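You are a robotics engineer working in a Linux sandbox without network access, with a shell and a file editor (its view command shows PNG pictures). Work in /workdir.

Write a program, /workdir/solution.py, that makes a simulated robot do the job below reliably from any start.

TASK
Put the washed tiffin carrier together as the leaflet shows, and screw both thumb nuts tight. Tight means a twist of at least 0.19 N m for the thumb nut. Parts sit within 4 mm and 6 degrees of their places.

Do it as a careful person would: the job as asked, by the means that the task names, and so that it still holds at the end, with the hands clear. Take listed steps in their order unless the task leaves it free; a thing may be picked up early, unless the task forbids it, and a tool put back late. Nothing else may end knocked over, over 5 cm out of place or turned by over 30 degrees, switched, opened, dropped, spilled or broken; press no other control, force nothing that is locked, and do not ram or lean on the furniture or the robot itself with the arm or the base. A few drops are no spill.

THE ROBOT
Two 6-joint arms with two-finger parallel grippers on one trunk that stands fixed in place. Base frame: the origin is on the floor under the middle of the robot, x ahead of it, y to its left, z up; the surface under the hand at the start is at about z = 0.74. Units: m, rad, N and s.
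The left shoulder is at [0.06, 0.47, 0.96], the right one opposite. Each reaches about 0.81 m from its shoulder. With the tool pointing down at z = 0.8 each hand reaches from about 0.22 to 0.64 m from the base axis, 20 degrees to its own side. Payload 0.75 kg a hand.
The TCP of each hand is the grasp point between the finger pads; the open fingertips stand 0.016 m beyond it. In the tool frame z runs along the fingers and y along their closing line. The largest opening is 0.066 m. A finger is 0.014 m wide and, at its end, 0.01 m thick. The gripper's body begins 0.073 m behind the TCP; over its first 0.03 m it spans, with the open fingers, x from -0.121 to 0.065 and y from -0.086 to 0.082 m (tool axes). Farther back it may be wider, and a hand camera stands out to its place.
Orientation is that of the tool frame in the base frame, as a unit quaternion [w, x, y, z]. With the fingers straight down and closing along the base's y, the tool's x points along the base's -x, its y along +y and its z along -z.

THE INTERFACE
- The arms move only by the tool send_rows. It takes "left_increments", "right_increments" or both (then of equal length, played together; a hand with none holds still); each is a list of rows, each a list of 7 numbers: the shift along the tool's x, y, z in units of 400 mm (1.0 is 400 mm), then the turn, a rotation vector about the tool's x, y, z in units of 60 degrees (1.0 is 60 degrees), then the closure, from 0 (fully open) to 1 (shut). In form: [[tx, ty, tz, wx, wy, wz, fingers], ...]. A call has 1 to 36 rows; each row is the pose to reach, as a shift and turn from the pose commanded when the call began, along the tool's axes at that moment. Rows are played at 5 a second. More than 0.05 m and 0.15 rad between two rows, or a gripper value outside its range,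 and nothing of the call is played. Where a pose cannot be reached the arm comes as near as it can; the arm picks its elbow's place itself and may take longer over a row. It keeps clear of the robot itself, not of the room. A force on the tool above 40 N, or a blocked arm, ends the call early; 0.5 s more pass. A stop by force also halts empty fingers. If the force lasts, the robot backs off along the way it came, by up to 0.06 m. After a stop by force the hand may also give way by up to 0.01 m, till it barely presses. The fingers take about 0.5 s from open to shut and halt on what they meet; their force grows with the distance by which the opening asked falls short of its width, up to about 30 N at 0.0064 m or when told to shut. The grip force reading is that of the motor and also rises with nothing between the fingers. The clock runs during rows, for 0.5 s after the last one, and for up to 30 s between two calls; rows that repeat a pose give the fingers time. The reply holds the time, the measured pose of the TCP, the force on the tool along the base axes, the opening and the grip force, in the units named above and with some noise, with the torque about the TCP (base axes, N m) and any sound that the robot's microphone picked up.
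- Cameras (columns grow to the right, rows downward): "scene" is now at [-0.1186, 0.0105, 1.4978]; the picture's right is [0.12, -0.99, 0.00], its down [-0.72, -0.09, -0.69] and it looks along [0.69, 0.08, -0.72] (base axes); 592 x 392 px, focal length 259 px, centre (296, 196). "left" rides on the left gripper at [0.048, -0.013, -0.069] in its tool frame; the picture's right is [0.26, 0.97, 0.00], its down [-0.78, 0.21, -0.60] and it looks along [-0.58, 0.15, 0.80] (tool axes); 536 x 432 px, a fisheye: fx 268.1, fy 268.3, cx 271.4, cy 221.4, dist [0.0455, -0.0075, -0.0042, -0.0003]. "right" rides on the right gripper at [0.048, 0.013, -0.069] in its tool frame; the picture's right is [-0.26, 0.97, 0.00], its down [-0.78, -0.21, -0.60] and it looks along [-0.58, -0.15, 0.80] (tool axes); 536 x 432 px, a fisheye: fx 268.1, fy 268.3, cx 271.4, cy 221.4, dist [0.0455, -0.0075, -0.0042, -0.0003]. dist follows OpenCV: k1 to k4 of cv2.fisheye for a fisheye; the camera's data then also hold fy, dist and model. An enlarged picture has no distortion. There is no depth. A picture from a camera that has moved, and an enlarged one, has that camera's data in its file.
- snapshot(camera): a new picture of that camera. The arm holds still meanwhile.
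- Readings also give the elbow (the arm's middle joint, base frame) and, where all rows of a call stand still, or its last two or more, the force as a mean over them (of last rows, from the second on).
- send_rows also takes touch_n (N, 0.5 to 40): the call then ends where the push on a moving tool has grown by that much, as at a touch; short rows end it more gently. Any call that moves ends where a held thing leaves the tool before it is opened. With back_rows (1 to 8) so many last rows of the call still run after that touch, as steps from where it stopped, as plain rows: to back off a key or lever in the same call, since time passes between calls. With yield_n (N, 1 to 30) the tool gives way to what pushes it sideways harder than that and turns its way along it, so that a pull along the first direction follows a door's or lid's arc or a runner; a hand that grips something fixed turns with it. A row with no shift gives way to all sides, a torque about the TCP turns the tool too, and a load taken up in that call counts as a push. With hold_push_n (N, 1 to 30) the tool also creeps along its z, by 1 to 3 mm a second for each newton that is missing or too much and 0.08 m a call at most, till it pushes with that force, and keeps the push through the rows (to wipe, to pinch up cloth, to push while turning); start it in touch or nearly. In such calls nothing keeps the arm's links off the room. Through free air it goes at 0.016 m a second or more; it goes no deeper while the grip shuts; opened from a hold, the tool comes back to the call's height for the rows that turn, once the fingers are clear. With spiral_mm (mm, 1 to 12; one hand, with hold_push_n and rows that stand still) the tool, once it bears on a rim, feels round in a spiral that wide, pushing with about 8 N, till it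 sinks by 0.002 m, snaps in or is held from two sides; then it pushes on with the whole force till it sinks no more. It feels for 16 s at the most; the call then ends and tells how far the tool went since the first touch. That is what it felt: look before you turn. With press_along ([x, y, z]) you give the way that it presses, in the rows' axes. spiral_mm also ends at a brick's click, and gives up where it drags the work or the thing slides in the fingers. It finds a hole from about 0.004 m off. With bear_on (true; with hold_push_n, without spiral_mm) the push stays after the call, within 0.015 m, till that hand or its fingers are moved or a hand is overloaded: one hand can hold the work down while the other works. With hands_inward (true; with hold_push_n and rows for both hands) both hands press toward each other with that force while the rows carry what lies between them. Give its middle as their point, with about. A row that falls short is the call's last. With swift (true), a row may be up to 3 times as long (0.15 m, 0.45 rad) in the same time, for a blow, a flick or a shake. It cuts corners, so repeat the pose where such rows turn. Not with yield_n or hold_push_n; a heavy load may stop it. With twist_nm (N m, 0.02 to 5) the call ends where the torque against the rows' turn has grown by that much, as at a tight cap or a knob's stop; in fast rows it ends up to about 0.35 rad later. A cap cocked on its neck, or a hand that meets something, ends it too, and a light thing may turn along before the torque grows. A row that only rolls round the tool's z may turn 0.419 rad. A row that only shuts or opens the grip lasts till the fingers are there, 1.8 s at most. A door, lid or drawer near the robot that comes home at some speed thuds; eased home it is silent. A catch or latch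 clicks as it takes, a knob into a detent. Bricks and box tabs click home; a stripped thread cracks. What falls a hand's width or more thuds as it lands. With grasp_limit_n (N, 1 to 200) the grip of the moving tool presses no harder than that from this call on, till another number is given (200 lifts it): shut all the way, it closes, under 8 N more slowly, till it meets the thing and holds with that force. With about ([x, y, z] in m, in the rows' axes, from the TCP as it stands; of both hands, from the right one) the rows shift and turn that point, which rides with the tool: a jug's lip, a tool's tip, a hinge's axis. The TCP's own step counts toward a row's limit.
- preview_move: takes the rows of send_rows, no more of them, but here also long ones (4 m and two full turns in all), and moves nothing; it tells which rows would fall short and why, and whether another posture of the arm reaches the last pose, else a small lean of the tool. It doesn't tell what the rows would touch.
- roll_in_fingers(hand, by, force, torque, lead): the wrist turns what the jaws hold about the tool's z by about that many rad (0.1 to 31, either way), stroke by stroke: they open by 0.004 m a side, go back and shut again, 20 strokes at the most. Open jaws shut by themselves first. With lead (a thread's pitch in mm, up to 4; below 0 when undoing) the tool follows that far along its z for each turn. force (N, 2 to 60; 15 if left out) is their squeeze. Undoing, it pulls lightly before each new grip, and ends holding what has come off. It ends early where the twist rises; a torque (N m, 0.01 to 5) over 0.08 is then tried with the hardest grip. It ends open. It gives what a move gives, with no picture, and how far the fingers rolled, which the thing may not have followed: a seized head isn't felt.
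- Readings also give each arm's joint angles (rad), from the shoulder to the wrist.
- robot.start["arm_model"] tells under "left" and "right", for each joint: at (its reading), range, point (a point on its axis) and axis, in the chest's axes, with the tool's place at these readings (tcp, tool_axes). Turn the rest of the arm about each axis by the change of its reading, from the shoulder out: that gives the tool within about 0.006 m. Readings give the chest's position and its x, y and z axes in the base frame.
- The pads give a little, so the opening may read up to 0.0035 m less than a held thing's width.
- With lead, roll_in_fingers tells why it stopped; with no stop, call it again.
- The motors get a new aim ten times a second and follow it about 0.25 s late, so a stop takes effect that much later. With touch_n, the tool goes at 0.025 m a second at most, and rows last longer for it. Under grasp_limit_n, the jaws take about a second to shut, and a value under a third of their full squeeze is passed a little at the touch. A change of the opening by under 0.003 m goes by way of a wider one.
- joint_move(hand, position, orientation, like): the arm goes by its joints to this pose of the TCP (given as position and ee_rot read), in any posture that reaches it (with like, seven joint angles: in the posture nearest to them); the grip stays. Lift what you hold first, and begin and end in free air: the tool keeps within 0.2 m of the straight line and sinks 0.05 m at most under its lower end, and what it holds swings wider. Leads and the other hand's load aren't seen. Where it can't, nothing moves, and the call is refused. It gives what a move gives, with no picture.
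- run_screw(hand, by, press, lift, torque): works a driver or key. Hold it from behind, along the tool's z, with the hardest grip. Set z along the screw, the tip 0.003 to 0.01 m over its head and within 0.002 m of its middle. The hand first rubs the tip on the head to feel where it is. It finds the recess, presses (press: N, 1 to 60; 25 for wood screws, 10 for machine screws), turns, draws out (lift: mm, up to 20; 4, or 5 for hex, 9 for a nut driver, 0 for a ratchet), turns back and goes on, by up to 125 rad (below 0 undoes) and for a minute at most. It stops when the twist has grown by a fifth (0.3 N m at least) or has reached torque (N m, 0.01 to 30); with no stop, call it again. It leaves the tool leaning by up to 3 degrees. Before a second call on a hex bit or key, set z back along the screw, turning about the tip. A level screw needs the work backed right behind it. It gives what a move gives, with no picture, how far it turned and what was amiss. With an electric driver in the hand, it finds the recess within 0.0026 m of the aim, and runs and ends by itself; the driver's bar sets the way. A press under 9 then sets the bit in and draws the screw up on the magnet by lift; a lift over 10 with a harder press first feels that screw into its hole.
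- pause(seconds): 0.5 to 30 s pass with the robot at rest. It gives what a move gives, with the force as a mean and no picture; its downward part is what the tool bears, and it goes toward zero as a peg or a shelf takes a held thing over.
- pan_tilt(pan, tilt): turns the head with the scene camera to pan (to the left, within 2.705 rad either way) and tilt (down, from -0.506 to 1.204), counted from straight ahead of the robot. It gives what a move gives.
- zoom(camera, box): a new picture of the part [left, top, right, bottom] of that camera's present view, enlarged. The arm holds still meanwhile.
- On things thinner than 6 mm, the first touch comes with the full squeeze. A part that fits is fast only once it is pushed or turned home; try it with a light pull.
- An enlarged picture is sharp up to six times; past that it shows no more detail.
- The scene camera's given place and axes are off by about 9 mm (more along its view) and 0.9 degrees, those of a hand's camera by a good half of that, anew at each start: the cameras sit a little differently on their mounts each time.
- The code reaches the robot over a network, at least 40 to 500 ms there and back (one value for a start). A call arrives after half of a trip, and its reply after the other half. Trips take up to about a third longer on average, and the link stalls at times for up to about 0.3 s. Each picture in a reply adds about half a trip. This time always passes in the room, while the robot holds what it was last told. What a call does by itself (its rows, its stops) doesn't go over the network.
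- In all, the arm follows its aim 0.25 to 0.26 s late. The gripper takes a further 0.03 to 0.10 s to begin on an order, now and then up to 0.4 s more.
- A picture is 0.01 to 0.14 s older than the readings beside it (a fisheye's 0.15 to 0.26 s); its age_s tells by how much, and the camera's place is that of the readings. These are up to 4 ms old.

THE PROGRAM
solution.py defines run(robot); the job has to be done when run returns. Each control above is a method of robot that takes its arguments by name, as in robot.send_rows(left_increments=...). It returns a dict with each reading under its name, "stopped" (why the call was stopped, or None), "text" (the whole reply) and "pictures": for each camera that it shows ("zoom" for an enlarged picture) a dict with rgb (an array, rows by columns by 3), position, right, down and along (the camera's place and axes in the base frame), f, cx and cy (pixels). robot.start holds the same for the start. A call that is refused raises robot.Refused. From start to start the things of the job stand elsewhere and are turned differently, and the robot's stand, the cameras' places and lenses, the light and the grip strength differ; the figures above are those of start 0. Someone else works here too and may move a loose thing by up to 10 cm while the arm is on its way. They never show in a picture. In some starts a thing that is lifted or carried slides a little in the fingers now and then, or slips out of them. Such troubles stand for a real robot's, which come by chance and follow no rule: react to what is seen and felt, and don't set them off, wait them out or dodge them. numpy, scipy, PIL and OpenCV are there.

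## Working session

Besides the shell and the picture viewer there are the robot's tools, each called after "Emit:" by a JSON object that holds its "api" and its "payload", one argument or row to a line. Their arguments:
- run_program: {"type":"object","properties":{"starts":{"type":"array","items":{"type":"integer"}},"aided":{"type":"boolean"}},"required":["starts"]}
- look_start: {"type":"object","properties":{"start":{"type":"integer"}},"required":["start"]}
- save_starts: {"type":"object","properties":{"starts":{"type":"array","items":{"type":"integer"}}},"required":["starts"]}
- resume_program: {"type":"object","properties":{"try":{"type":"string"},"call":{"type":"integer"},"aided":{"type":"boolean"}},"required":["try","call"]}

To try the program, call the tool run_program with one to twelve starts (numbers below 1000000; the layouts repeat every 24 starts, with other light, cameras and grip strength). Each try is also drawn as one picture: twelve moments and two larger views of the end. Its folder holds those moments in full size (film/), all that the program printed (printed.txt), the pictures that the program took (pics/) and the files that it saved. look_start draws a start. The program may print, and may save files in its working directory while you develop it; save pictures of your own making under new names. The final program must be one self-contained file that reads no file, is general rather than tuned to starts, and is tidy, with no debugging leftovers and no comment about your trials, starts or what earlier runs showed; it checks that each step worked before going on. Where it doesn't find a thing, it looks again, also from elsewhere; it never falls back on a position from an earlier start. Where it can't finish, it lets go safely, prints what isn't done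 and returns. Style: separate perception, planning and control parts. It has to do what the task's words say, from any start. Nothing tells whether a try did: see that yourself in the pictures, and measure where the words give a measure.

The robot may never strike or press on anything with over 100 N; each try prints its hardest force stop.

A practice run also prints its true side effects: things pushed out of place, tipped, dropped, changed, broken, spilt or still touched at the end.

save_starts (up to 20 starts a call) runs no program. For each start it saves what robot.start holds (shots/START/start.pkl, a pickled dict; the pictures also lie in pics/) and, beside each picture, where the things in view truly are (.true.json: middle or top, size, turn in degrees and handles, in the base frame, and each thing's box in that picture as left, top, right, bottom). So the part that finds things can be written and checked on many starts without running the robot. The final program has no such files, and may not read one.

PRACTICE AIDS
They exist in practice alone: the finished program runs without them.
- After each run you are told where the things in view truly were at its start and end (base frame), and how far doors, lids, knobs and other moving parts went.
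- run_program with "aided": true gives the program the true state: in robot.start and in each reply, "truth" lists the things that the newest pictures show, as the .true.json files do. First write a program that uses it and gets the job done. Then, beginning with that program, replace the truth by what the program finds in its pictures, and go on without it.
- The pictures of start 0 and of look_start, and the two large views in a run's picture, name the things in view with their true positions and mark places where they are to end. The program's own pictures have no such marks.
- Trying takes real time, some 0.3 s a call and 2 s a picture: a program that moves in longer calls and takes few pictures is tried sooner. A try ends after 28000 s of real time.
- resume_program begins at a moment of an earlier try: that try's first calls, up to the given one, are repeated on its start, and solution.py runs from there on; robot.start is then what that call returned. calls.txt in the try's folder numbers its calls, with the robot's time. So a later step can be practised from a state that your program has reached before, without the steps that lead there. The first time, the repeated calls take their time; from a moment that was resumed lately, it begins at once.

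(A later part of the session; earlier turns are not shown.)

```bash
                DEV.log('stroke', k, 'friction %.2f' % friction, np.round(twists[-3:], 2)); DEV.truth('nut', near=nut.pose)  #DEV
                if done := twists[-1] > AMPLE or hard_strokes == 3:
                    break
            arm.roll(middle, back_to_middle(k + 1, rotvec(inverse(middle) @ arm.command)[2]))
            nut.seat[2, 3] = max(nut.seat[2, 3] - THREAD_PITCH, THREAD_END)
            if done:
                break
        self.release(arm)
        self.release(steadier)
        self.see_stack([arm, steadier], nut)
        twist = np.sort(twists)[-2:].mean()
        if twist < TIGHT or self.scene.off_seat(nut)[0][2] > 2.5 * MM:
            raise Trouble("the nut did not come tight on the handle")
        nut.twist = twist

    @staticmethod
    def twist_after(arm, middle, steps):
        arm.roll(middle, steps)
        return arm.twist

    # ---------------------------------------------------------------- the whole

    def assemble(self):
        """Takes the steps that are still open, in the leaflet's order."""
        scene = self.scene
        if not scene.tins[0].seated:
            DEV.log('===== frame'); DEV.checkpoint(self)  #DEV
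            self.place_frame()
        for part in [*scene.tins, scene.lid, scene.handle, *scene.nuts]:
            if part.pose is None:
                raise Trouble(f"a {part.name} was not found")
            if not part.seated:
                DEV.log('=====', part.name); DEV.checkpoint(self)  #DEV
                if part.kind is NUT:
                    scene.choose_rod(part)
                self.bring(part, lambda: seat_poses(scene, part), seats=True)
            if part.kind is NUT and part.turns < FREE_TURNS:
                self.run_down(part)
        for nut, other in (scene.nuts[::-1], scene.nuts):
            if not nut.twist:
                DEV.log('===== tighten'); DEV.checkpoint(self)  #DEV
                self.tighten(nut, other)

    def left_undone(self):
        return ([f"a {part.name} is not in its place" for part in self.scene.parts if part.kind is not FRAME and not part.seated] +
                ["a nut is not tight" for nut in self.scene.nuts if not nut.twist])


def pinched(stroke_number, share):
    """The step of the shut fingers at this share of their sweep; they follow the thread down."""
    return share * SWEEP, (stroke_number + (share + 1) / 2) / STROKES * THREAD_PITCH, 0.0


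def stroke(number, end):
    """The steps in which the fingers open, go back, shut on the nut and turn it to this share of their sweep."""
    advance = pinched(number, -1)[1]
    going_back = [(share * SWEEP, advance, LOOSE) for share in (1, 0.35, -0.35, -1, -1)[2 * (number == 0):]]
    return going_back + [pinched(number, share) for share in (-1, -1 / 3, 1 / 3, 1) if share <= end] + [pinched(number, end)]


def back_to_middle(strokes, angle=SWEEP):
    return [(share * angle, strokes / STROKES * THREAD_PITCH, LOOSE) for share in (1, 0.5, 0, 0)]


def run(robot):
    robot = DEV.Recorder(robot)  #DEV
    job = Job(robot)
    work(job)


def work(job):
    for _ in range(ATTEMPTS):
        try:
            if job.scene.board.pose is None:
                job.get_ready()
            job.withdraw()
            if not job.left_undone():
                break
            job.survey()
            job.assemble()
        except Trouble as trouble:
            print("Trouble:", trouble)
            DEV.log('TROUBLE', trouble); DEV.troubled()  #DEV
    for item in job.left_undone():
        print("Not done:", item)
EOF
python3 - <<'EOF'
s=open('/workdir/dev/devtools.py').read()
old=s[s.index('def truth('):s.index('def state(')]
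s=s.replace(old,'''def truth(name,zmin=0,near=None):
    L=LINK[0]
    for t in L.readings.get('truth',[]) or []:
        if name in t['name'] and t['centre'][2]>zmin and (near is None or np.linalg.norm(near[:3,3]-t['centre'])<(0.12 if name=='frame' else 0.055)): log('   truth',t['name'],t['centre'],t.get('yaw'),t.get('tilt'),t.get('foot_top_z'))
TROUBLES=[0,4]
def troubled():
    TROUBLES[0]+=1
    if TROUBLES[0]>=TROUBLES[1]: raise End('too many troubles')
''')
s=s.replace("whole=job.eyes.whole,","whole=job.eyes.whole,nuts=[S.parts.index(t) for t in S.nuts],")
s=s.replace("job.eyes.whole=st['whole'];","job.eyes.whole=st['whole']; job.eyes.whole.name='scene';")
open('/workdir/dev/devtools.py','w').write(s)

s=open('/workdir/dev/p7_eyes.py').read()
old=s[s.index('    def search_near'):s.index('    def find_mount')]
s=s.replace(old,'''    def examine(self, arm, part):
        """Places a part as the hand before it sees it, seeking round about if need be; tells whether it was found."""
        spot = part.pose[:2, 3]
        found = self.observe([arm], [part])[0] > GOOD_FIT
        if part.kind is NUT:
            near = self.close_up([part], self.hand_view(arm))
            fit = settle(self.scene, [near], part, self.scene.solids(part))
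            DEV.log('nut', '%.2f' % fit, part.pose[:3, 3].round(3), part.pose[:3, 2].round(2)); DEV.truth('nut', near=part.pose); DEV.show(near, [part], [], 'nut')  #DEV
            found = fit > GOOD_FIT
        if not found:
            self.search(self.hand_view(arm), [part], (spot - 0.13, spot + 0.13))
        return part.pose is not None

    def find_stack(self, overview):
        """Follows the frame, with the parts that sit in it, to where it now stands."""
        scene = self.scene
        top = [part for part in [*scene.tins, scene.handle] if part.seated][-1]
        stack = [scene.frame] + [part for part in scene.parts if part.seated]
        for reach in (0.01, 0.13):
            spot = scene.frame.pose[:3, 3]
            stances = nudged(pose(EZ * top.seat[2, 3], scene.frame.pose[:3, :3]), grid(0, 0, 0, 0, 0, span(6 * reach, 6 * DEG)))
            spots = spots_between(spot[:2] - reach, spot[:2] + reach, 0.1) + EZ * spot[2]
            for _, stance, spot in sweep(overview, top.shape, stances, spots, min(0.1, 2 * reach), SLACK)[:1]:
                scene.frame.pose = pose(spot, stance[:3, :3])
            scene.follow_frame()
            near, ties = self.close_up(stack), {part: Rider(scene.frame, part.seat, part.shape) for part in stack[1:]}
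            adjust([near], stack, {scene.frame: scene.resting_belief(scene.frame), **{part: seat_play(part) for part in ties}},
                   scene.solids(), (12, 6, 3, 2), ties)
            fit = support([near], top, scene.solids())[0]
            DEV.show(near, stack, [], 'stack'); DEV.log('stack at', scene.frame.pose[:3, 3].round(3), '%.2f' % fit)  #DEV
            scene.follow_frame()
            if fit > GOOD_FIT:
                return
        raise Trouble("the frame with its tins was not found")

''')
open('/workdir/dev/p7_eyes.py','w').write(s)
s=open('/workdir/dev/p6_scene.py').read()
s=s.replace('''def best_fit(''','''def in_sight(view, thing, screens):
    """Whether most of what the thing would show lies in the picture and is not hidden."""
    return len(Outline(view, thing, screens)) > 0.7 * len(Outline(view, thing, (), margin=-1000))


def best_fit(''')
open('/workdir/dev/p6_scene.py','w').write(s)
EOF
cat > t_plan.py <<'EOF'
import sys,time,io,contextlib; from fake import *; from p9_job import *; from dbg import *
NAMES={'carrier frame':FRAME,'food tin':TIN,'tin lid':LID,'carrying handle':HANDLE,'thumb nut':NUT}
def truth_scene(s,S):
    R=Fake(s)
    T=list(R.D['truth']); T+=[t for t in R.truth if all(norm(np.subtract(t['centre'],u['centre']))>0.01 for u in T)]
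    for t in T:
        c=np.array(t['centre'],float); yaw=t.get('yaw',0)*DEG
        if 'board' in t['name']: S.board.pose=upright(c[0],c[1],0.75,wrap(yaw,np.pi/2))
        if 'leaflet' in t['name']: S.leaflet.pose=upright(c[0],c[1],0.74,wrap(yaw,np.pi/2))
        k=NAMES.get(t['name'])
        if k is None: continue
        p=[p for p in S.parts if p.kind is k and p.pose is None][0]; Rm=rot(EZ*yaw)
        if t['tilt']>5: Rm=rot(EY*t['tilt']*DEG)@Rm if k is HANDLE else rot(-EY*t['tilt']*DEG)@rot(EZ*np.pi/2)
        p.pose=pose(c-Rm[:,2]*t['size'][2]/2,Rm)
    if S.leaflet.pose is None: S.leaflet.pose=upright(0.78,S.board.pose[1,3],0.74)
    S.set_order(S.tins)
class Kin(Fake):
    def __init__(s,n): super().__init__(n); s.job=None; s.rows=0
    def joint_move(s,**k): return {'stopped':None}
def play(self,commands,closures=None,**o):
    L=self.link; L.robot.rows+=len(commands); c=commands[-1]; q=self.linkage.joints(c); t=self.linkage.tool(q-self.SAG*self.linkage.weight(q,self.error.load))
    assert self.linkage.room(self.linkage.joints(commands)).min()>-0.05,'out of range'
    x,y,z,w=Rotation.from_matrix(t[:3,:3]).as_quat(); L.readings[self.name+'_position']=t[:3,3]; L.readings[self.name+'_ee_rot']=[w,x,y,z]; self.command=c
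    if closures is not None: self.closure=closures[-1]
    w=(1-self.closure)*WIDEST; L.readings[self.name+'_gripper_width']=w if w>0.001 else W[0]
    L.readings[self.name+'_wrist_torque']=[0,0,0.5*(w<0.001)]
    if self.held: self.held.pose=self.pose@self.in_hand
W=[0.005]
Arm.play=play; Eyes.observe=lambda s,arms,focus=(),head=False:[1.0]*len(focus); DEV.checkpoint=lambda j:0; DEV.log=lambda *a:0
def examine(s,arm,part):
    W[0]={NUT:0.0245,LID:0.0225,HANDLE:0.01}.get(part.kind,0.005); return True
Eyes.examine=examine
def see(s,arms,nut): s.scene.follow_frame()
Job.see_stack=see
if __name__=='__main__':
  for s in map(int,sys.argv[1:]):
    R=Kin(s); job=Job(R); S=job.scene; truth_scene(s,S); t=time.time()
    for a in job.arms: a.fix_command(); a.follow(a.joints_for(parking(a)[None]))
    buf=io.StringIO(); res='ok'
    with contextlib.redirect_stdout(buf):
        try: job.assemble(); job.withdraw()
        except Trouble as e: res='FAIL %s %s'%(e,job.left_undone())
    out=buf.getvalue(); open(f'/workdir/tmp/plan{s}.txt','w').write(out); import re
    P=[(l.split()[1][0],len(re.findall(r'\(\d, ',l)),max(map(float,re.findall(r'float64\(([\d.]+)',l)))) for l in out.split('\n') if l.startswith('   plan')]
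    print(s,res,'%ds rows %d'%(time.time()-t,R.rows),S.frame.pose[:2,3].round(2),round(wrap(yaw_of(S.frame.pose)-np.pi/2,np.pi)/DEG),' '.join(f'{a}{n}:{c:.1f}' for a,n,c in P if n>1 or c>1.2),flush=True)
EOF
export OMP_NUM_THREADS=1; (python3 t_plan.py 0 1 2 3 4 5 6 7 8 9 10 11 > ../tmp/a.txt 2>&1 &  python3 t_plan.py 12 13 14 15 16 17 18 19 20 21 22 23 > ../tmp/b.txt 2>&1; wait); cat ../tmp/a.txt ../tmp/b.txt
```

```text
0 FAIL there is no place for the frame that both hands reach ['a tin is not in its place', 'a tin is not in its place', 'a tin is not in its place', 'a lid is not in its place', 'a handle is not in its place', 'a nut is not in its place', 'a nut is not in its place', 'a nut is not tight', 'a nut is not tight'] 0s rows 45 [0.38 0.06] 0 
1 FAIL there is no place for the frame that both hands reach ['a tin is not in its place', 'a tin is not in its place', 'a tin is not in its place', 'a lid is not in its place', 'a handle is not in its place', 'a nut is not in its place', 'a nut is not in its place', 'a nut is not tight', 'a nut is not tight'] 0s rows 45 [ 0.38 -0.06] 0 
2 FAIL there is no place for the frame that both hands reach ['a tin is not in its place', 'a tin is not in its place', 'a tin is not in its place', 'a lid is not in its place', 'a handle is not in its place', 'a nut is not in its place', 'a nut is not in its place', 'a nut is not tight', 'a nut is not tight'] 0s rows 42 [0.36 0.08] 9 
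3 FAIL there is no place for the frame that both hands reach ['a tin is not in its place', 'a tin is not in its place', 'a tin is not in its place', 'a lid is not in its place', 'a handle is not in its place', 'a nut is not in its place', 'a nut is not in its place', 'a nut is not tight', 'a nut is not tight'] 0s rows 43 [0.42 0.  ] 1 
4 FAIL there is no place for the frame that both hands reach ['a tin is not in its place', 'a tin is not in its place', 'a tin is not in its place', 'a lid is not in its place', 'a handle is not in its place', 'a nut is not in its place', 'a nut is not in its place', 'a nut is not tight', 'a nut is not tight'] 0s rows 44 [ 0.49 -0.12] 1 
5 FAIL there is no place for the frame that both hands reach ['a tin is not in its place', 'a tin is not in its place', 'a tin is not in its place', 'a lid is not in its place', 'a handle is not in its place', 'a nut is not in its place', 'a nut is not in its place', 'a nut is not tight', 'a nut is not tight'] 0s rows 41 [ 0.44 -0.08] 0 
6 FAIL there is no place for the frame that both hands reach ['a tin is not in its place', 'a tin is not in its place', 'a tin is not in its place', 'a lid is not in its place', 'a handle is not in its place', 'a nut is not in its place', 'a nut is not in its place', 'a nut is not tight', 'a nut is not tight'] 0s rows 44 [ 0.5 -0.1] 8 
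7 FAIL there is no place for the frame that both hands reach ['a tin is not in its place', 'a tin is not in its place', 'a tin is not in its place', 'a lid is not in its place', 'a handle is not in its place', 'a nut is not in its place', 'a nut is not in its place', 'a nut is not tight', 'a nut is not tight'] 0s rows 43 [0.45 0.05] -87 
8 FAIL there is no place for the frame that both hands reach ['a tin is not in its place', 'a tin is not in its place', 'a tin is not in its place', 'a lid is not in its place', 'a handle is not in its place', 'a nut is not in its place', 'a nut is not in its place', 'a nut is not tight', 'a nut is not tight'] 0s rows 43 [0.43 0.  ] -1 
9 FAIL there is no place for the frame that both hands reach ['a tin is not in its place', 'a tin is not in its place', 'a tin is not in its place', 'a lid is not in its place', 'a handle is not in its place', 'a nut is not in its place', 'a nut is not in its place', 'a nut is not tight', 'a nut is not tight'] 0s rows 40 [ 0.44 -0.13] -86 
10 FAIL there is no place for the frame that both hands reach ['a tin is not in its place', 'a tin is not in its place', 'a tin is not in its place', 'a lid is not in its place', 'a handle is not in its place', 'a nut is not in its place', 'a nut is not in its place', 'a nut is not tight', 'a nut is not tight'] 0s rows 42 [ 0.39 -0.13] 0 
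11 FAIL there is no place for the frame that both hands reach ['a tin is not in its place', 'a tin is not in its place', 'a tin is not in its place', 'a lid is not in its place', 'a handle is not in its place', 'a nut is not in its place', 'a nut is not in its place', 'a nut is not tight', 'a nut is not tight'] 0s rows 46 [ 0.37 -0.05] -1 
12 FAIL there is no place for the frame that both hands reach ['a tin is not in its place', 'a tin is not in its place', 'a tin is not in its place', 'a lid is not in its place', 'a handle is not in its place', 'a nut is not in its place', 'a nut is not in its place', 'a nut is not tight', 'a nut is not tight'] 0s rows 44 [ 0.42 -0.17] 0 
13 FAIL there is no place for the frame that both hands reach ['a tin is not in its place', 'a tin is not in its place', 'a tin is not in its place', 'a lid is not in its place', 'a handle is not in its place', 'a nut is not in its place', 'a nut is not in its place', 'a nut is not tight', 'a nut is not tight'] 0s rows 45 [ 0.41 -0.02] -24 
14 FAIL there is no place for the frame that both hands reach ['a tin is not in its place', 'a tin is not in its place', 'a tin is not in its place', 'a lid is not in its place', 'a handle is not in its place', 'a nut is not in its place', 'a nut is not in its place', 'a nut is not tight', 'a nut is not tight'] 0s rows 43 [ 0.45 -0.01] -13 
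15 FAIL there is no place for the frame that both hands reach ['a tin is not in its place', 'a tin is not in its place', 'a tin is not in its place', 'a lid is not in its place', 'a handle is not in its place', 'a nut is not in its place', 'a nut is not in its place', 'a nut is not tight', 'a nut is not tight'] 0s rows 43 [ 0.37 -0.11] 77 
16 FAIL there is no place for the frame that both hands reach ['a tin is not in its place', 'a tin is not in its place', 'a tin is not in its place', 'a lid is not in its place', 'a handle is not in its place', 'a nut is not in its place', 'a nut is not in its place', 'a nut is not tight', 'a nut is not tight'] 0s rows 44 [ 0.5  -0.04] -90 
17 FAIL there is no place for the frame that both hands reach ['a tin is not in its place', 'a tin is not in its place', 'a tin is not in its place', 'a lid is not in its place', 'a handle is not in its place', 'a nut is not in its place', 'a nut is not in its place', 'a nut is not tight', 'a nut is not tight'] 0s rows 44 [0.38 0.04] 0 
18 FAIL there is no place for the frame that both hands reach ['a tin is not in its place', 'a tin is not in its place', 'a tin is not in its place', 'a lid is not in its place', 'a handle is not in its place', 'a nut is not in its place', 'a nut is not in its place', 'a nut is not tight', 'a nut is not tight'] 0s rows 22 [ 0.38 -0.12] -1 
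19 FAIL there is no place for the frame that both hands reach ['a tin is not in its place', 'a tin is not in its place', 'a tin is not in its place', 'a lid is not in its place', 'a handle is not in its place', 'a nut is not in its place', 'a nut is not in its place', 'a nut is not tight', 'a nut is not tight'] 0s rows 42 [0.42 0.02] 0 
20 FAIL there is no place for the frame that both hands reach ['a tin is not in its place', 'a tin is not in its place', 'a tin is not in its place', 'a lid is not in its place', 'a handle is not in its place', 'a nut is not in its place', 'a nut is not in its place', 'a nut is not tight', 'a nut is not tight'] 0s rows 41 [0.38 0.02] -1 
21 FAIL there is no place for the frame that both hands reach ['a tin is not in its place', 'a tin is not in its place', 'a tin is not in its place', 'a lid is not in its place', 'a handle is not in its place', 'a nut is not in its place', 'a nut is not in its place', 'a nut is not tight', 'a nut is not tight'] 0s rows 44 [ 0.44 -0.01] 0 
22 FAIL there is no place for the frame that both hands reach ['a tin is not in its place', 'a tin is not in its place', 'a tin is not in its place', 'a lid is not in its place', 'a handle is not in its place', 'a nut is not in its place', 'a nut is not in its place', 'a nut is not tight', 'a nut is not tight'] 0s rows 42 [0.43 0.02] -1 
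23 FAIL there is no place for the frame that both hands reach ['a tin is not in its place', 'a tin is not in its place', 'a tin is not in its place', 'a lid is not in its place', 'a handle is not in its place', 'a nut is not in its place', 'a nut is not in its place', 'a nut is not tight', 'a nut is not tight'] 0s rows 44 [ 0.37 -0.18] -90 
```

```bash
cd /workdir; ls; wc -l dev/*.py
```

```text
dev
pics
runs
shots
solution.py
start0
tmp
    46 dev/base.py
    51 dev/calib.py
    16 dev/dbg.py
    68 dev/devtools.py
    19 dev/fake.py
    28 dev/kin.py
    11 dev/meas.py
    15 dev/mont.py
    97 dev/p1_geometry.py
   442 dev/p2_vision.py
   186 dev/p3_parts.py
    79 dev/p4_linkage.py
   210 dev/p5_arm.py
   240 dev/p6_scene.py
   186 dev/p7_eyes.py
   334 dev/p8_planner.py
   385 dev/p9_job.py
     9 dev/replay.py
    80 dev/shapes_param.py
    12 dev/t_clear.py
    27 dev/t_hand.py
    45 dev/t_plan.py
    18 dev/t_survey.py
     7 dev/tr.py
  2611 total
```

```bash
cd /workdir/dev; cat p8_planner.py
```

```text
from p7_eyes import *  #DEV
from collections import namedtuple
from scipy.sparse.csgraph import dijkstra

# ======================================================================================
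# Planning: how to hold each part, where the frame should stand, and which way the arms go.
# ======================================================================================

DOWN = np.diag([-1.0, 1.0, -1.0])       # the fingers straight down
BACK_OFF, LIFT = 0.065, 0.04            # from where the hand comes to a part, and how far it first lifts it
STROKES = 7                             # to one turn of a nut, so that the fingers keep clear of the handle
SWEEP = np.pi / STROKES                 # to either side in a stroke
STEADY_LEAN = 35 * DEG                  # of the hand that steadies the carrier by one nut
Grasps = namedtuple("Grasps", "poses openings costs")
Transfer = namedtuple("Transfer", "arm grasp opening goal seats")


def pinches(contact, closing, leans, opening, cost=0.0, rolls=(0,)):
    """Grasps from above on one spot. They lean about the closing line and roll about the line across it."""
    found = []
    for lean in np.array(leans) * DEG:
        for roll in np.array(rolls) * DEG:
            rolled = rot(np.cross(closing, EZ) * roll)
            along = rolled @ rot(closing * lean) @ -EZ
            for sign in (1, -1):
                place = pose(contact - 6 * MM * along, axes_from(sign * rolled @ closing, along))
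                found.append((place, opening, cost + 0.8 * lean ** 2 + roll ** 2))
    return found


@lru_cache(None)
def grasps_for(kind):
    """The tool's poses in the part's frame, without those in which the open hand would touch the part."""
    leans, around = (0, 12, -12, 24, -24, 36, -36, 48, -48), np.arange(0, 180, 15) * DEG
    if kind is TIN:
        sets = [pinches(side * 59 * MM * heading(turn) + mm(0, 0, 37), heading(turn), leans, 28 * MM, 0.8 * np.cos(turn) ** 2)
                for turn in np.arange(60, 121, 15) * DEG for side in (1, -1)]
    elif kind is LID:
        sets = [pinches(mm(0, 0, 24.5), heading(turn), leans, 46 * MM) for turn in around[::2]]
    elif kind is NUT:
        sets = [pinches(EZ * (NUT_GRIP - 6 * MM), heading(turn), [0], 44 * MM) for turn in around[::2]]
        sets += [pinches(mm(0, 0, 13.5), heading(turn), [22, -22, 45, -45, 67, -67, 90, -90, 120, -120], 44 * MM, 0.2)
                 for turn in around[::2]]
    elif kind is HANDLE:
        sets = [pinches(EZ * BAR_Z, EY, leans[:7], 38 * MM, rolls=(0, 15, -15, 30, -30, 45, -45))]
        sets += [pinches(mm(35.3 * end, 4 * side, 25), EX, side * -np.arange(45, 136, 15), 20 * MM, 0.2)
                 for end in (1, -1) for side in (1, -1)]
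    else:
        sets = [pinches(mm(end * 74.1, 0, 157), EX, leans, 32 * MM) for end in (1, -1)]
    usable = [(place, opening, cost) for place, opening, cost in sum(sets, [])
              if hand_shape(round(opening / MM), 0).distance(apply(inverse(place), kind.shape.skin)) > 1.5 * MM]
    return Grasps(*map(np.array, zip(*usable)))


def backed_off(tool, distance=BACK_OFF):
    return tool @ pose(-EZ * distance)


def seat_poses(scene, part):
    """The poses, all equally good, in which the part sits in its place."""
    turns = np.arange(0, 360, 180 if part.kind in (TIN, HANDLE) else 15) * DEG
    return scene.frame.pose @ part.seat @ pose(rotation=rot(np.outer(turns, EZ)))


def clearing_lift(scene, place):
    """How far a part in this place is lifted before it is carried off; in the frame that is above the rods."""
    x, y, z = apply(inverse(scene.frame.pose), place[:3, 3])
    return ROD_TOP + 14 * MM - z if np.hypot(x, y) < ROD_X + 0.01 and BASE_TOP / 2 < z < ROD_TOP + 4 * MM else LIFT


def nut_grasp(side, height, lean=0.0):
    """The tool on a nut on its rod, in the frame's axes: its camera toward the handle, its wrist leaning away."""
    along = rot(EY * side * lean) @ -EZ
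    contact = np.array([side * (ROD_X + 1.5 * MM), 0, height + NUT_GRIP - 6 * MM - 3 * MM * np.sin(lean)])
    return pose(contact - 6 * MM * along, axes_from(side * EY, along))


def parking(arm):
    return pose((0.33, 0.62 * arm.side, 1.03), DOWN)


def lookouts(arm):
    """Poses high over the table, from which the hand's camera sees what the head does not."""
    return [pose((x, arm.side * y, 1.02), rot(EZ * arm.side * turn * DEG) @ DOWN)
            for x, y, turn in ((0.33, 0.3, -30), (0.36, 0.14, -80), (0.3, 0.12, -140), (0.3, 0.3, -140),
                               (0.4, 0.15, 0), (0.4, 0.3, 70), (0.45, 0.25, -50))]


class Obstacles:
    """Tells how much room things have among the given solids and over the table."""

    def __init__(self, scene, solids):
        self.scene = scene
        self.clouds = [apply(solid.pose, solid.shape.skin) for solid in solids]
        self.boxes = np.array([(cloud.min(0), cloud.max(0)) for cloud in self.clouds])

    def gap(self, things, enough=0.03, floor_bonus=0.0):
        least = enough
        for thing in things:
            skin = apply(thing.pose, thing.shape.skin)
            low, high = skin.min(0) - enough, skin.max(0) + enough
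            if low[2] < TABLE_TOP + BOARD_SIZE[2]:
                least = min(least, (skin[:, 2] - self.scene.level(skin, 2 * MM)).min() + floor_bonus)
            for k in np.flatnonzero((self.boxes[:, 0] < high).all(1) & (self.boxes[:, 1] > low).all(1)):
                near = self.clouds[k][((self.clouds[k] > low) & (self.clouds[k] < high)).all(1)]
                least = min(least, thing.shape.distance(apply(inverse(thing.pose), near)))
        return least


def reach_costs(arm, tools):
    """What it costs to bring the tool to each pose: more near the arm's limits, and infinite beyond them."""
    room = arm.linkage.room(arm.linkage.joints(tools))
    hopeful = (room > -0.3) & (tools[..., 2, 2] < -0.25)
    room[~hopeful] = -1
    if hopeful.any():
        room[hopeful] = arm.linkage.room(arm.joints_for(tools[hopeful]))
    return np.where(room > 0.12, 4 * np.maximum(0.6 - room, 0) ** 2, np.inf)


class Planner:
    def __init__(self, scene, arms):
        self.scene, self.arms = scene, arms
        self.failed = []        # arms and grasps with which the part now at hand did not get to its place

    def other(self, arm):
        return self.arms[arm is self.arms[0]]

    def arm_for(self, nut):
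        """The arm on whose side the nut's rod stands."""
        return self.arms[int(nut.seat[0, 3] * self.scene.frame.pose[1, 0] < 0)]

    def nut_tool(self, nut, lean=0.0):
        return self.scene.frame.pose @ nut_grasp(np.sign(nut.seat[0, 3]), nut.seat[2, 3], lean)

    def gaps(self, arm, enough):
        """A function that tells how much room the arm and its load have in a posture."""
        obstacles = Obstacles(self.scene, self.scene.solids(arm.held) + self.other(arm).solids())

        def gap(q):
            things = arm.solids(q)
            return obstacles.gap(things + ([Node(things[0].pose @ arm.in_hand, arm.held.shape)] if arm.held else []), enough)
        return gap

    def route(self, arm, goal):
        """Postures that lead from the present one to the goal posture, clear of everything."""
        for margin in (0.02, 0.008):
            if arm.linkage.room(goal) > 0 and (path := self._route(arm, goal, margin)) is not None:
                return path
        raise Trouble(f"there is no clear way for the {arm.name} arm")

    def _route(self, arm, goal, margin):
        start, gap = arm.joints, self.gaps(arm, margin)
        stops = [start, goal]
        for q in (start, goal, (start + goal) / 2):
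            tool = arm.linkage.tool(q)
            inward = -heading(q[0])
            stops += [arm.linkage.joints(shifted(tool, EZ * up + inward * back))
                      for up in (0.04, 0.08, 0.13, 0.19, 0.26) for back in (0, 0.05, 0.12)]
        stops = np.array(stops[:2] + [q for q in stops[2:] if arm.linkage.room(q) > 0.08 and gap(q) > 0.95 * margin])
        tools = arm.linkage.tool(stops)
        lengths = (np.linalg.norm(tools[:, None, :3, 3] - tools[:, :3, 3], axis=-1) +
                   0.08 * np.abs(stops[:, None] - stops).max(-1) + 0.02)
        end_gaps, cleared = np.array([gap(start), gap(goal)]), set()

        def is_clear(a, b):
            shares = np.linspace(0, 1, int(lengths[a, b] / 0.012) + 2)[1:-1]
            for share in np.random.default_rng(0).permutation(shares):
                q = stops[a] + share * (stops[b] - stops[a])
                from_ends = np.linalg.norm(arm.linkage.tool(q)[:3, 3] - tools[:2, :3, 3], axis=1)
                if gap(q) < min(0.95 * margin, *(end_gaps - 2 * MM + 0.12 * from_ends)):
                    return False
            return True

        while True:
            distance, previous = dijkstra(lengths, indices=0, return_predecessors=True)
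            if np.isinf(distance[1]) or end_gaps[1] < 0:
                return None
            chain = [1]
            while chain[0]:
                chain.insert(0, previous[chain[0]])
            for leg in set(zip(chain, chain[1:])) - cleared:
                if not is_clear(*leg):
                    lengths[leg] = lengths[leg[::-1]] = np.inf
                    break
                cleared.add(leg)
            else:
                return stops[chain[1:]]

    def watching_pose(self, arm, targets):
        """A pose on the idle hand's own side from which its camera sees the targets, which lie near the rods' tops."""
        middle, poses, eyes, costs = targets.mean(0), [], [], []
        for bearing, rise, distance, dip in grid(np.arange(20, 161, 10) * DEG, np.array([10, 20, 30]) * DEG, (0.23, 0.27, 0.31),
                                                 np.array([40, 50, 60, 70]) * DEG, 0, 0)[:, :4]:
            outward = heading(arm.side * bearing)
            eyes.append(middle + distance * (outward * np.cos(rise) + EZ * np.sin(rise)))
            rotation = axes_from(np.cross(outward, EZ), -EZ * np.cos(dip) - outward * np.sin(dip))
            poses.append(pose(eyes[-1] - rotation @ arm.mount[:3, 3], rotation))
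            off_axis = np.arccos(unit(rotation @ (-0.25, 0, 1)) @ unit(middle - eyes[-1]))
            costs.append(8 * off_axis ** 2 + 3 * distance + rise + 0.6 * abs(outward @ self.scene.frame.pose[:3, 0]))
        screens = self.scene.solids(self.scene.frame, *self.scene.nuts, self.other(arm).held)
        probes = (targets[:, None] + 8 * MM * np.r_[np.eye(3)[:2], -np.eye(3)[:2]]).reshape(-1, 3)
        costs = costs + reach_costs(arm, np.array(poses))
        for k in np.flatnonzero(np.isfinite(costs)):
            costs[k] += 3 * hidden_by(screens, eyes[k], probes).mean()
        obstacles = Obstacles(self.scene, self.scene.solids() + self.other(arm).solids())
        for k in np.argsort(costs)[:np.isfinite(costs).sum()]:
            if obstacles.gap(arm.solids(arm.joints_for(poses[k])), 0.05) > 0.045:
                print('   watch', k, costs[k].round(2), (eyes[k] - middle).round(2))  #DEV
                return poses[k]
        raise Trouble(f"the {arm.name} hand finds no place to watch from")

    def free_spots(self, part, count=5):
        """Places on the board where the part can be put down for a new grip, with room for a hand round it."""
        spots = spots_between((0.26, -0.36), (0.56, 0.36), 0.02)
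        spots = spots[self.scene.board_margin(spots) > (0.045 if part.kind is TIN else part.shape.radius + 0.005)]
        spots[:, 2] = self.scene.level(spots)
        cloud = np.concatenate([apply(solid.pose, solid.shape.skin[::3]) for solid in self.scene.solids(part)])
        keep_off = part.shape.radius + np.clip(cloud[:, 2] - TABLE_TOP - 0.04, 0, 0.06)
        room = np.array([(np.linalg.norm(cloud[:, :2] - spot[:2], axis=1) - keep_off).min() for spot in spots])
        reach = np.min([np.linalg.norm(spots[:, :2] - arm.linkage.shoulder[:2], axis=1) for arm in self.arms], 0)
        chosen = []
        for k in np.argsort(np.maximum(reach - 0.45, 0) - np.minimum(room, 0.06)):
            if room[k] > -0.01 and all(norm(spots[k] - other) > 0.1 for other in chosen):
                chosen.append(spots[k])
        return chosen[:count]

    def stopovers(self, part):
        return np.concatenate([np.zeros((0, 4, 4))] + [shifted(part.kind.stances(30 * DEG), spot) for spot in self.free_spots(part)])

    def transfer(self, part, goals, seats=False):
        """The first transfer on the cheapest way of the part to any of the goals, directly or by way of the board.

        A part that is in a hand begins its way as it is held. Grasps that have failed on it are shunned.
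        """
        grasps, holders = grasps_for(part.kind), [arm for arm in self.arms if arm.held is part]
        for arm in holders:
            held = (inverse(arm.in_hand), arm.opening + 0.018, 0.0)
            grasps = Grasps(*(np.concatenate([[one], others]) for one, others in zip(held, grasps)))
        obstacles = Obstacles(self.scene, self.scene.solids(part))
        places = np.concatenate([[part.pose], goals])
        lifts = np.array([clearing_lift(self.scene, place) if part.kind is not FRAME else LIFT for place in places])
        costs, tested = self._hold_costs(grasps, places, lifts), set()
        if seats and part.kind is NUT:
            askew = np.linalg.norm(rotvec(goals[:, None] @ grasps.poses @ inverse(self.nut_tool(part))), axis=-1)
            costs[:, 1:] += np.where(askew < 16 * DEG, 10 * askew ** 2, np.inf)
        for arm, grasp in self.failed:
            costs[self.arms.index(arm), 0] += 0.7 * (np.abs(grasps.poses - grasp).max((1, 2)) < 0.3)
        for arm in holders:
            hold = self.arms.index(arm), 0, 0
            costs[:, 0], costs[hold], tested = np.inf, 0.0, {hold}
        for stops in range(3):
            if stops == 1:
                extra = self.stopovers(part)
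                places, lifts = np.r_[places, extra], np.r_[lifts, np.full(len(extra), LIFT)]
                costs = np.concatenate([costs, self._hold_costs(grasps, extra, lifts[len(goals) + 1:])], 1)
            while legs := cheapest_legs(costs, len(goals), stops):
                for hold in {(arm, place, grasp) for arm, grasp, *ends in legs for place in ends} - tested:
                    arm, place, grasp = hold
                    tested.add(hold)
                    costs[hold] += self._crowding(self.arms[arm], obstacles, Node(places[place], part.shape), grasps.poses[grasp],
                                                  grasps.openings[grasp], lifts[place], place > len(goals) * seats)
                if legs == cheapest_legs(costs, len(goals), stops):
                    arm, grasp, _, place = legs[0]
                    print('   plan', part.name, legs, [round(costs[a, p, g], 2) for a, g, *e in legs for p in e], len(tested))  #DEV
                    return Transfer(self.arms[arm], grasps.poses[grasp], grasps.openings[grasp], places[place],
                                    seats and not stops)
        raise Trouble(f"no hand can bring the {part.name} to its place")

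    def _hold_costs(self, grasps, places, lifts):
        """By arm, place and grasp, as far as reach and the table allow."""
        tools = places[:, None] @ grasps.poses
        lowest = (tools[..., 2, :3] @ hand_shape(40, 0).corners.T).min(-1) + tools[..., 2, 3]
        usable = lowest > self.scene.level(tools[..., :3, 3]) + 0.8 * MM
        raised = shifted(tools, lifts[:, None, None] * EZ)
        costs = np.full((2,) + usable.shape, np.inf)
        for table, arm in zip(costs, self.arms):
            table[usable] = np.max([reach_costs(arm, poses[usable]) for poses in (tools, raised, backed_off(tools))], 0)
        return costs + grasps.costs / 2 + 0.8 * (1 + tools[..., 2, 2])

    def _crowding(self, arm, obstacles, thing, grasp, opening, lift, is_stopover):
        """What it costs that the hand comes near other things as it takes the thing there or leaves it."""
        tool = thing.pose @ grasp
        tools = [backed_off(tool, share * BACK_OFF) for share in (0, 0.3, 0.6, 1)]
        tools += [shifted(tool, EZ * lift * share) for share in (0.25, 0.5, 0.75, 1)]
        gap = obstacles.gap([node for q in arm.joints_for(np.array(tools)) for node in arm.solids(q, opening)], 0.015, 0.015)
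        if is_stopover:
            gap = min(gap, obstacles.gap([thing], 0.015, 1.0) - 5 * MM)
        return (0.015 - gap) * 60 if gap > 3 * MM else np.inf

    def stations(self):
        """Poses for the frame, the best first, in which each arm can work at the rod on its side."""
        frame = self.scene.frame
        steps = grid(span(0.2, 0.0125), span(0.3, 0.0125), 0, 0, 0, span(90 * DEG, 10 * DEG))
        places = nudged(upright(*frame.pose[:2, 3], TABLE_TOP + BOARD_SIZE[2], yaw_of(frame.pose)), steps)
        usable = (self.scene.board_margin(places[:, :3, 3]) > 0.07) & (np.abs(places[:, 1, 0]) > np.cos(40 * DEG))
        steps, places = steps[usable], places[usable]
        costs = (steps.any(1) * 0.5 + 1.5 * np.linalg.norm(steps[:, :2], axis=1) + 0.2 * np.abs(steps[:, 5]) +
                 1.5 * places[:, 0, 0] ** 2 + 10 * np.maximum(0.33 - places[:, 0, 3], 0))
        for arm in self.arms:
            facing = np.where(places[:, 1:2, :1] * arm.side > 0, places, places @ upright(0, 0, 0, np.pi))
            tools = [nut_grasp(1, THREAD_START + BACK_OFF), backed_off(nut_grasp(1, THREAD_START, STEADY_LEAN))]
            tools += [nut_grasp(1, THREAD_END) @ upright(0, 0, 0, turn) for turn in (SWEEP, -SWEEP)]
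            room = arm.linkage.room(arm.linkage.joints(facing[:, None] @ tools)).min(1)
            costs += np.where(room > 0.25, 4 * np.maximum(0.6 - room, 0) ** 2, np.inf)
        for part in self.scene.parts:
            if part is not frame and part.pose is not None:
                costs += 12 * np.maximum(0.16 - np.linalg.norm(places[:, :2, 3] - part.pose[:2, 3], axis=1), 0)
        obstacles = Obstacles(self.scene, self.scene.solids(frame))
        for k in np.argsort(costs)[:np.isfinite(costs).sum()]:
            if not steps[k].any() or obstacles.gap([Node(places[k], frame.shape)], floor_bonus=1.0) > 0.012:
                print('   station', places[k][:2, 3].round(3), steps[k].round(3), costs[k].round(2))  #DEV
                yield places[k]


def cheapest_legs(costs, goals, stopovers):
    """Legs (arm, grasp, from, to) from place 0 to one of the next goals places, through so many of the rest."""
    def link(first, second):
        total = costs[:, first][:, :, None] + costs[:, second][:, None]
        return np.moveaxis(total, 0, 2).reshape(len(first), len(second), -1)

    ends, rest = np.arange(1, goals + 1), np.arange(goals + 1, costs.shape[1])
    layers = [np.array([0])] + [rest] * stopovers + [ends]
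    if stopovers == 2:
        layers[1] = rest[np.argsort(link([0], rest).min(-1)[0])[:25]]
    if stopovers and not len(rest):
        return []
    totals, trails = np.zeros(1), [[]]
    for first, second in zip(layers, layers[1:]):
        links = link(first, second)
        through = totals[:, None] + links.min(-1)
        trails = [trails[i] + [(*divmod(int(links[i, j].argmin()), costs.shape[2]), int(first[i]), int(second[j]))]
                  for j, i in enumerate(through.argmin(0))]
        totals = through.min(0)
    return trails[totals.argmin()] if np.isfinite(totals.min()) else []
```

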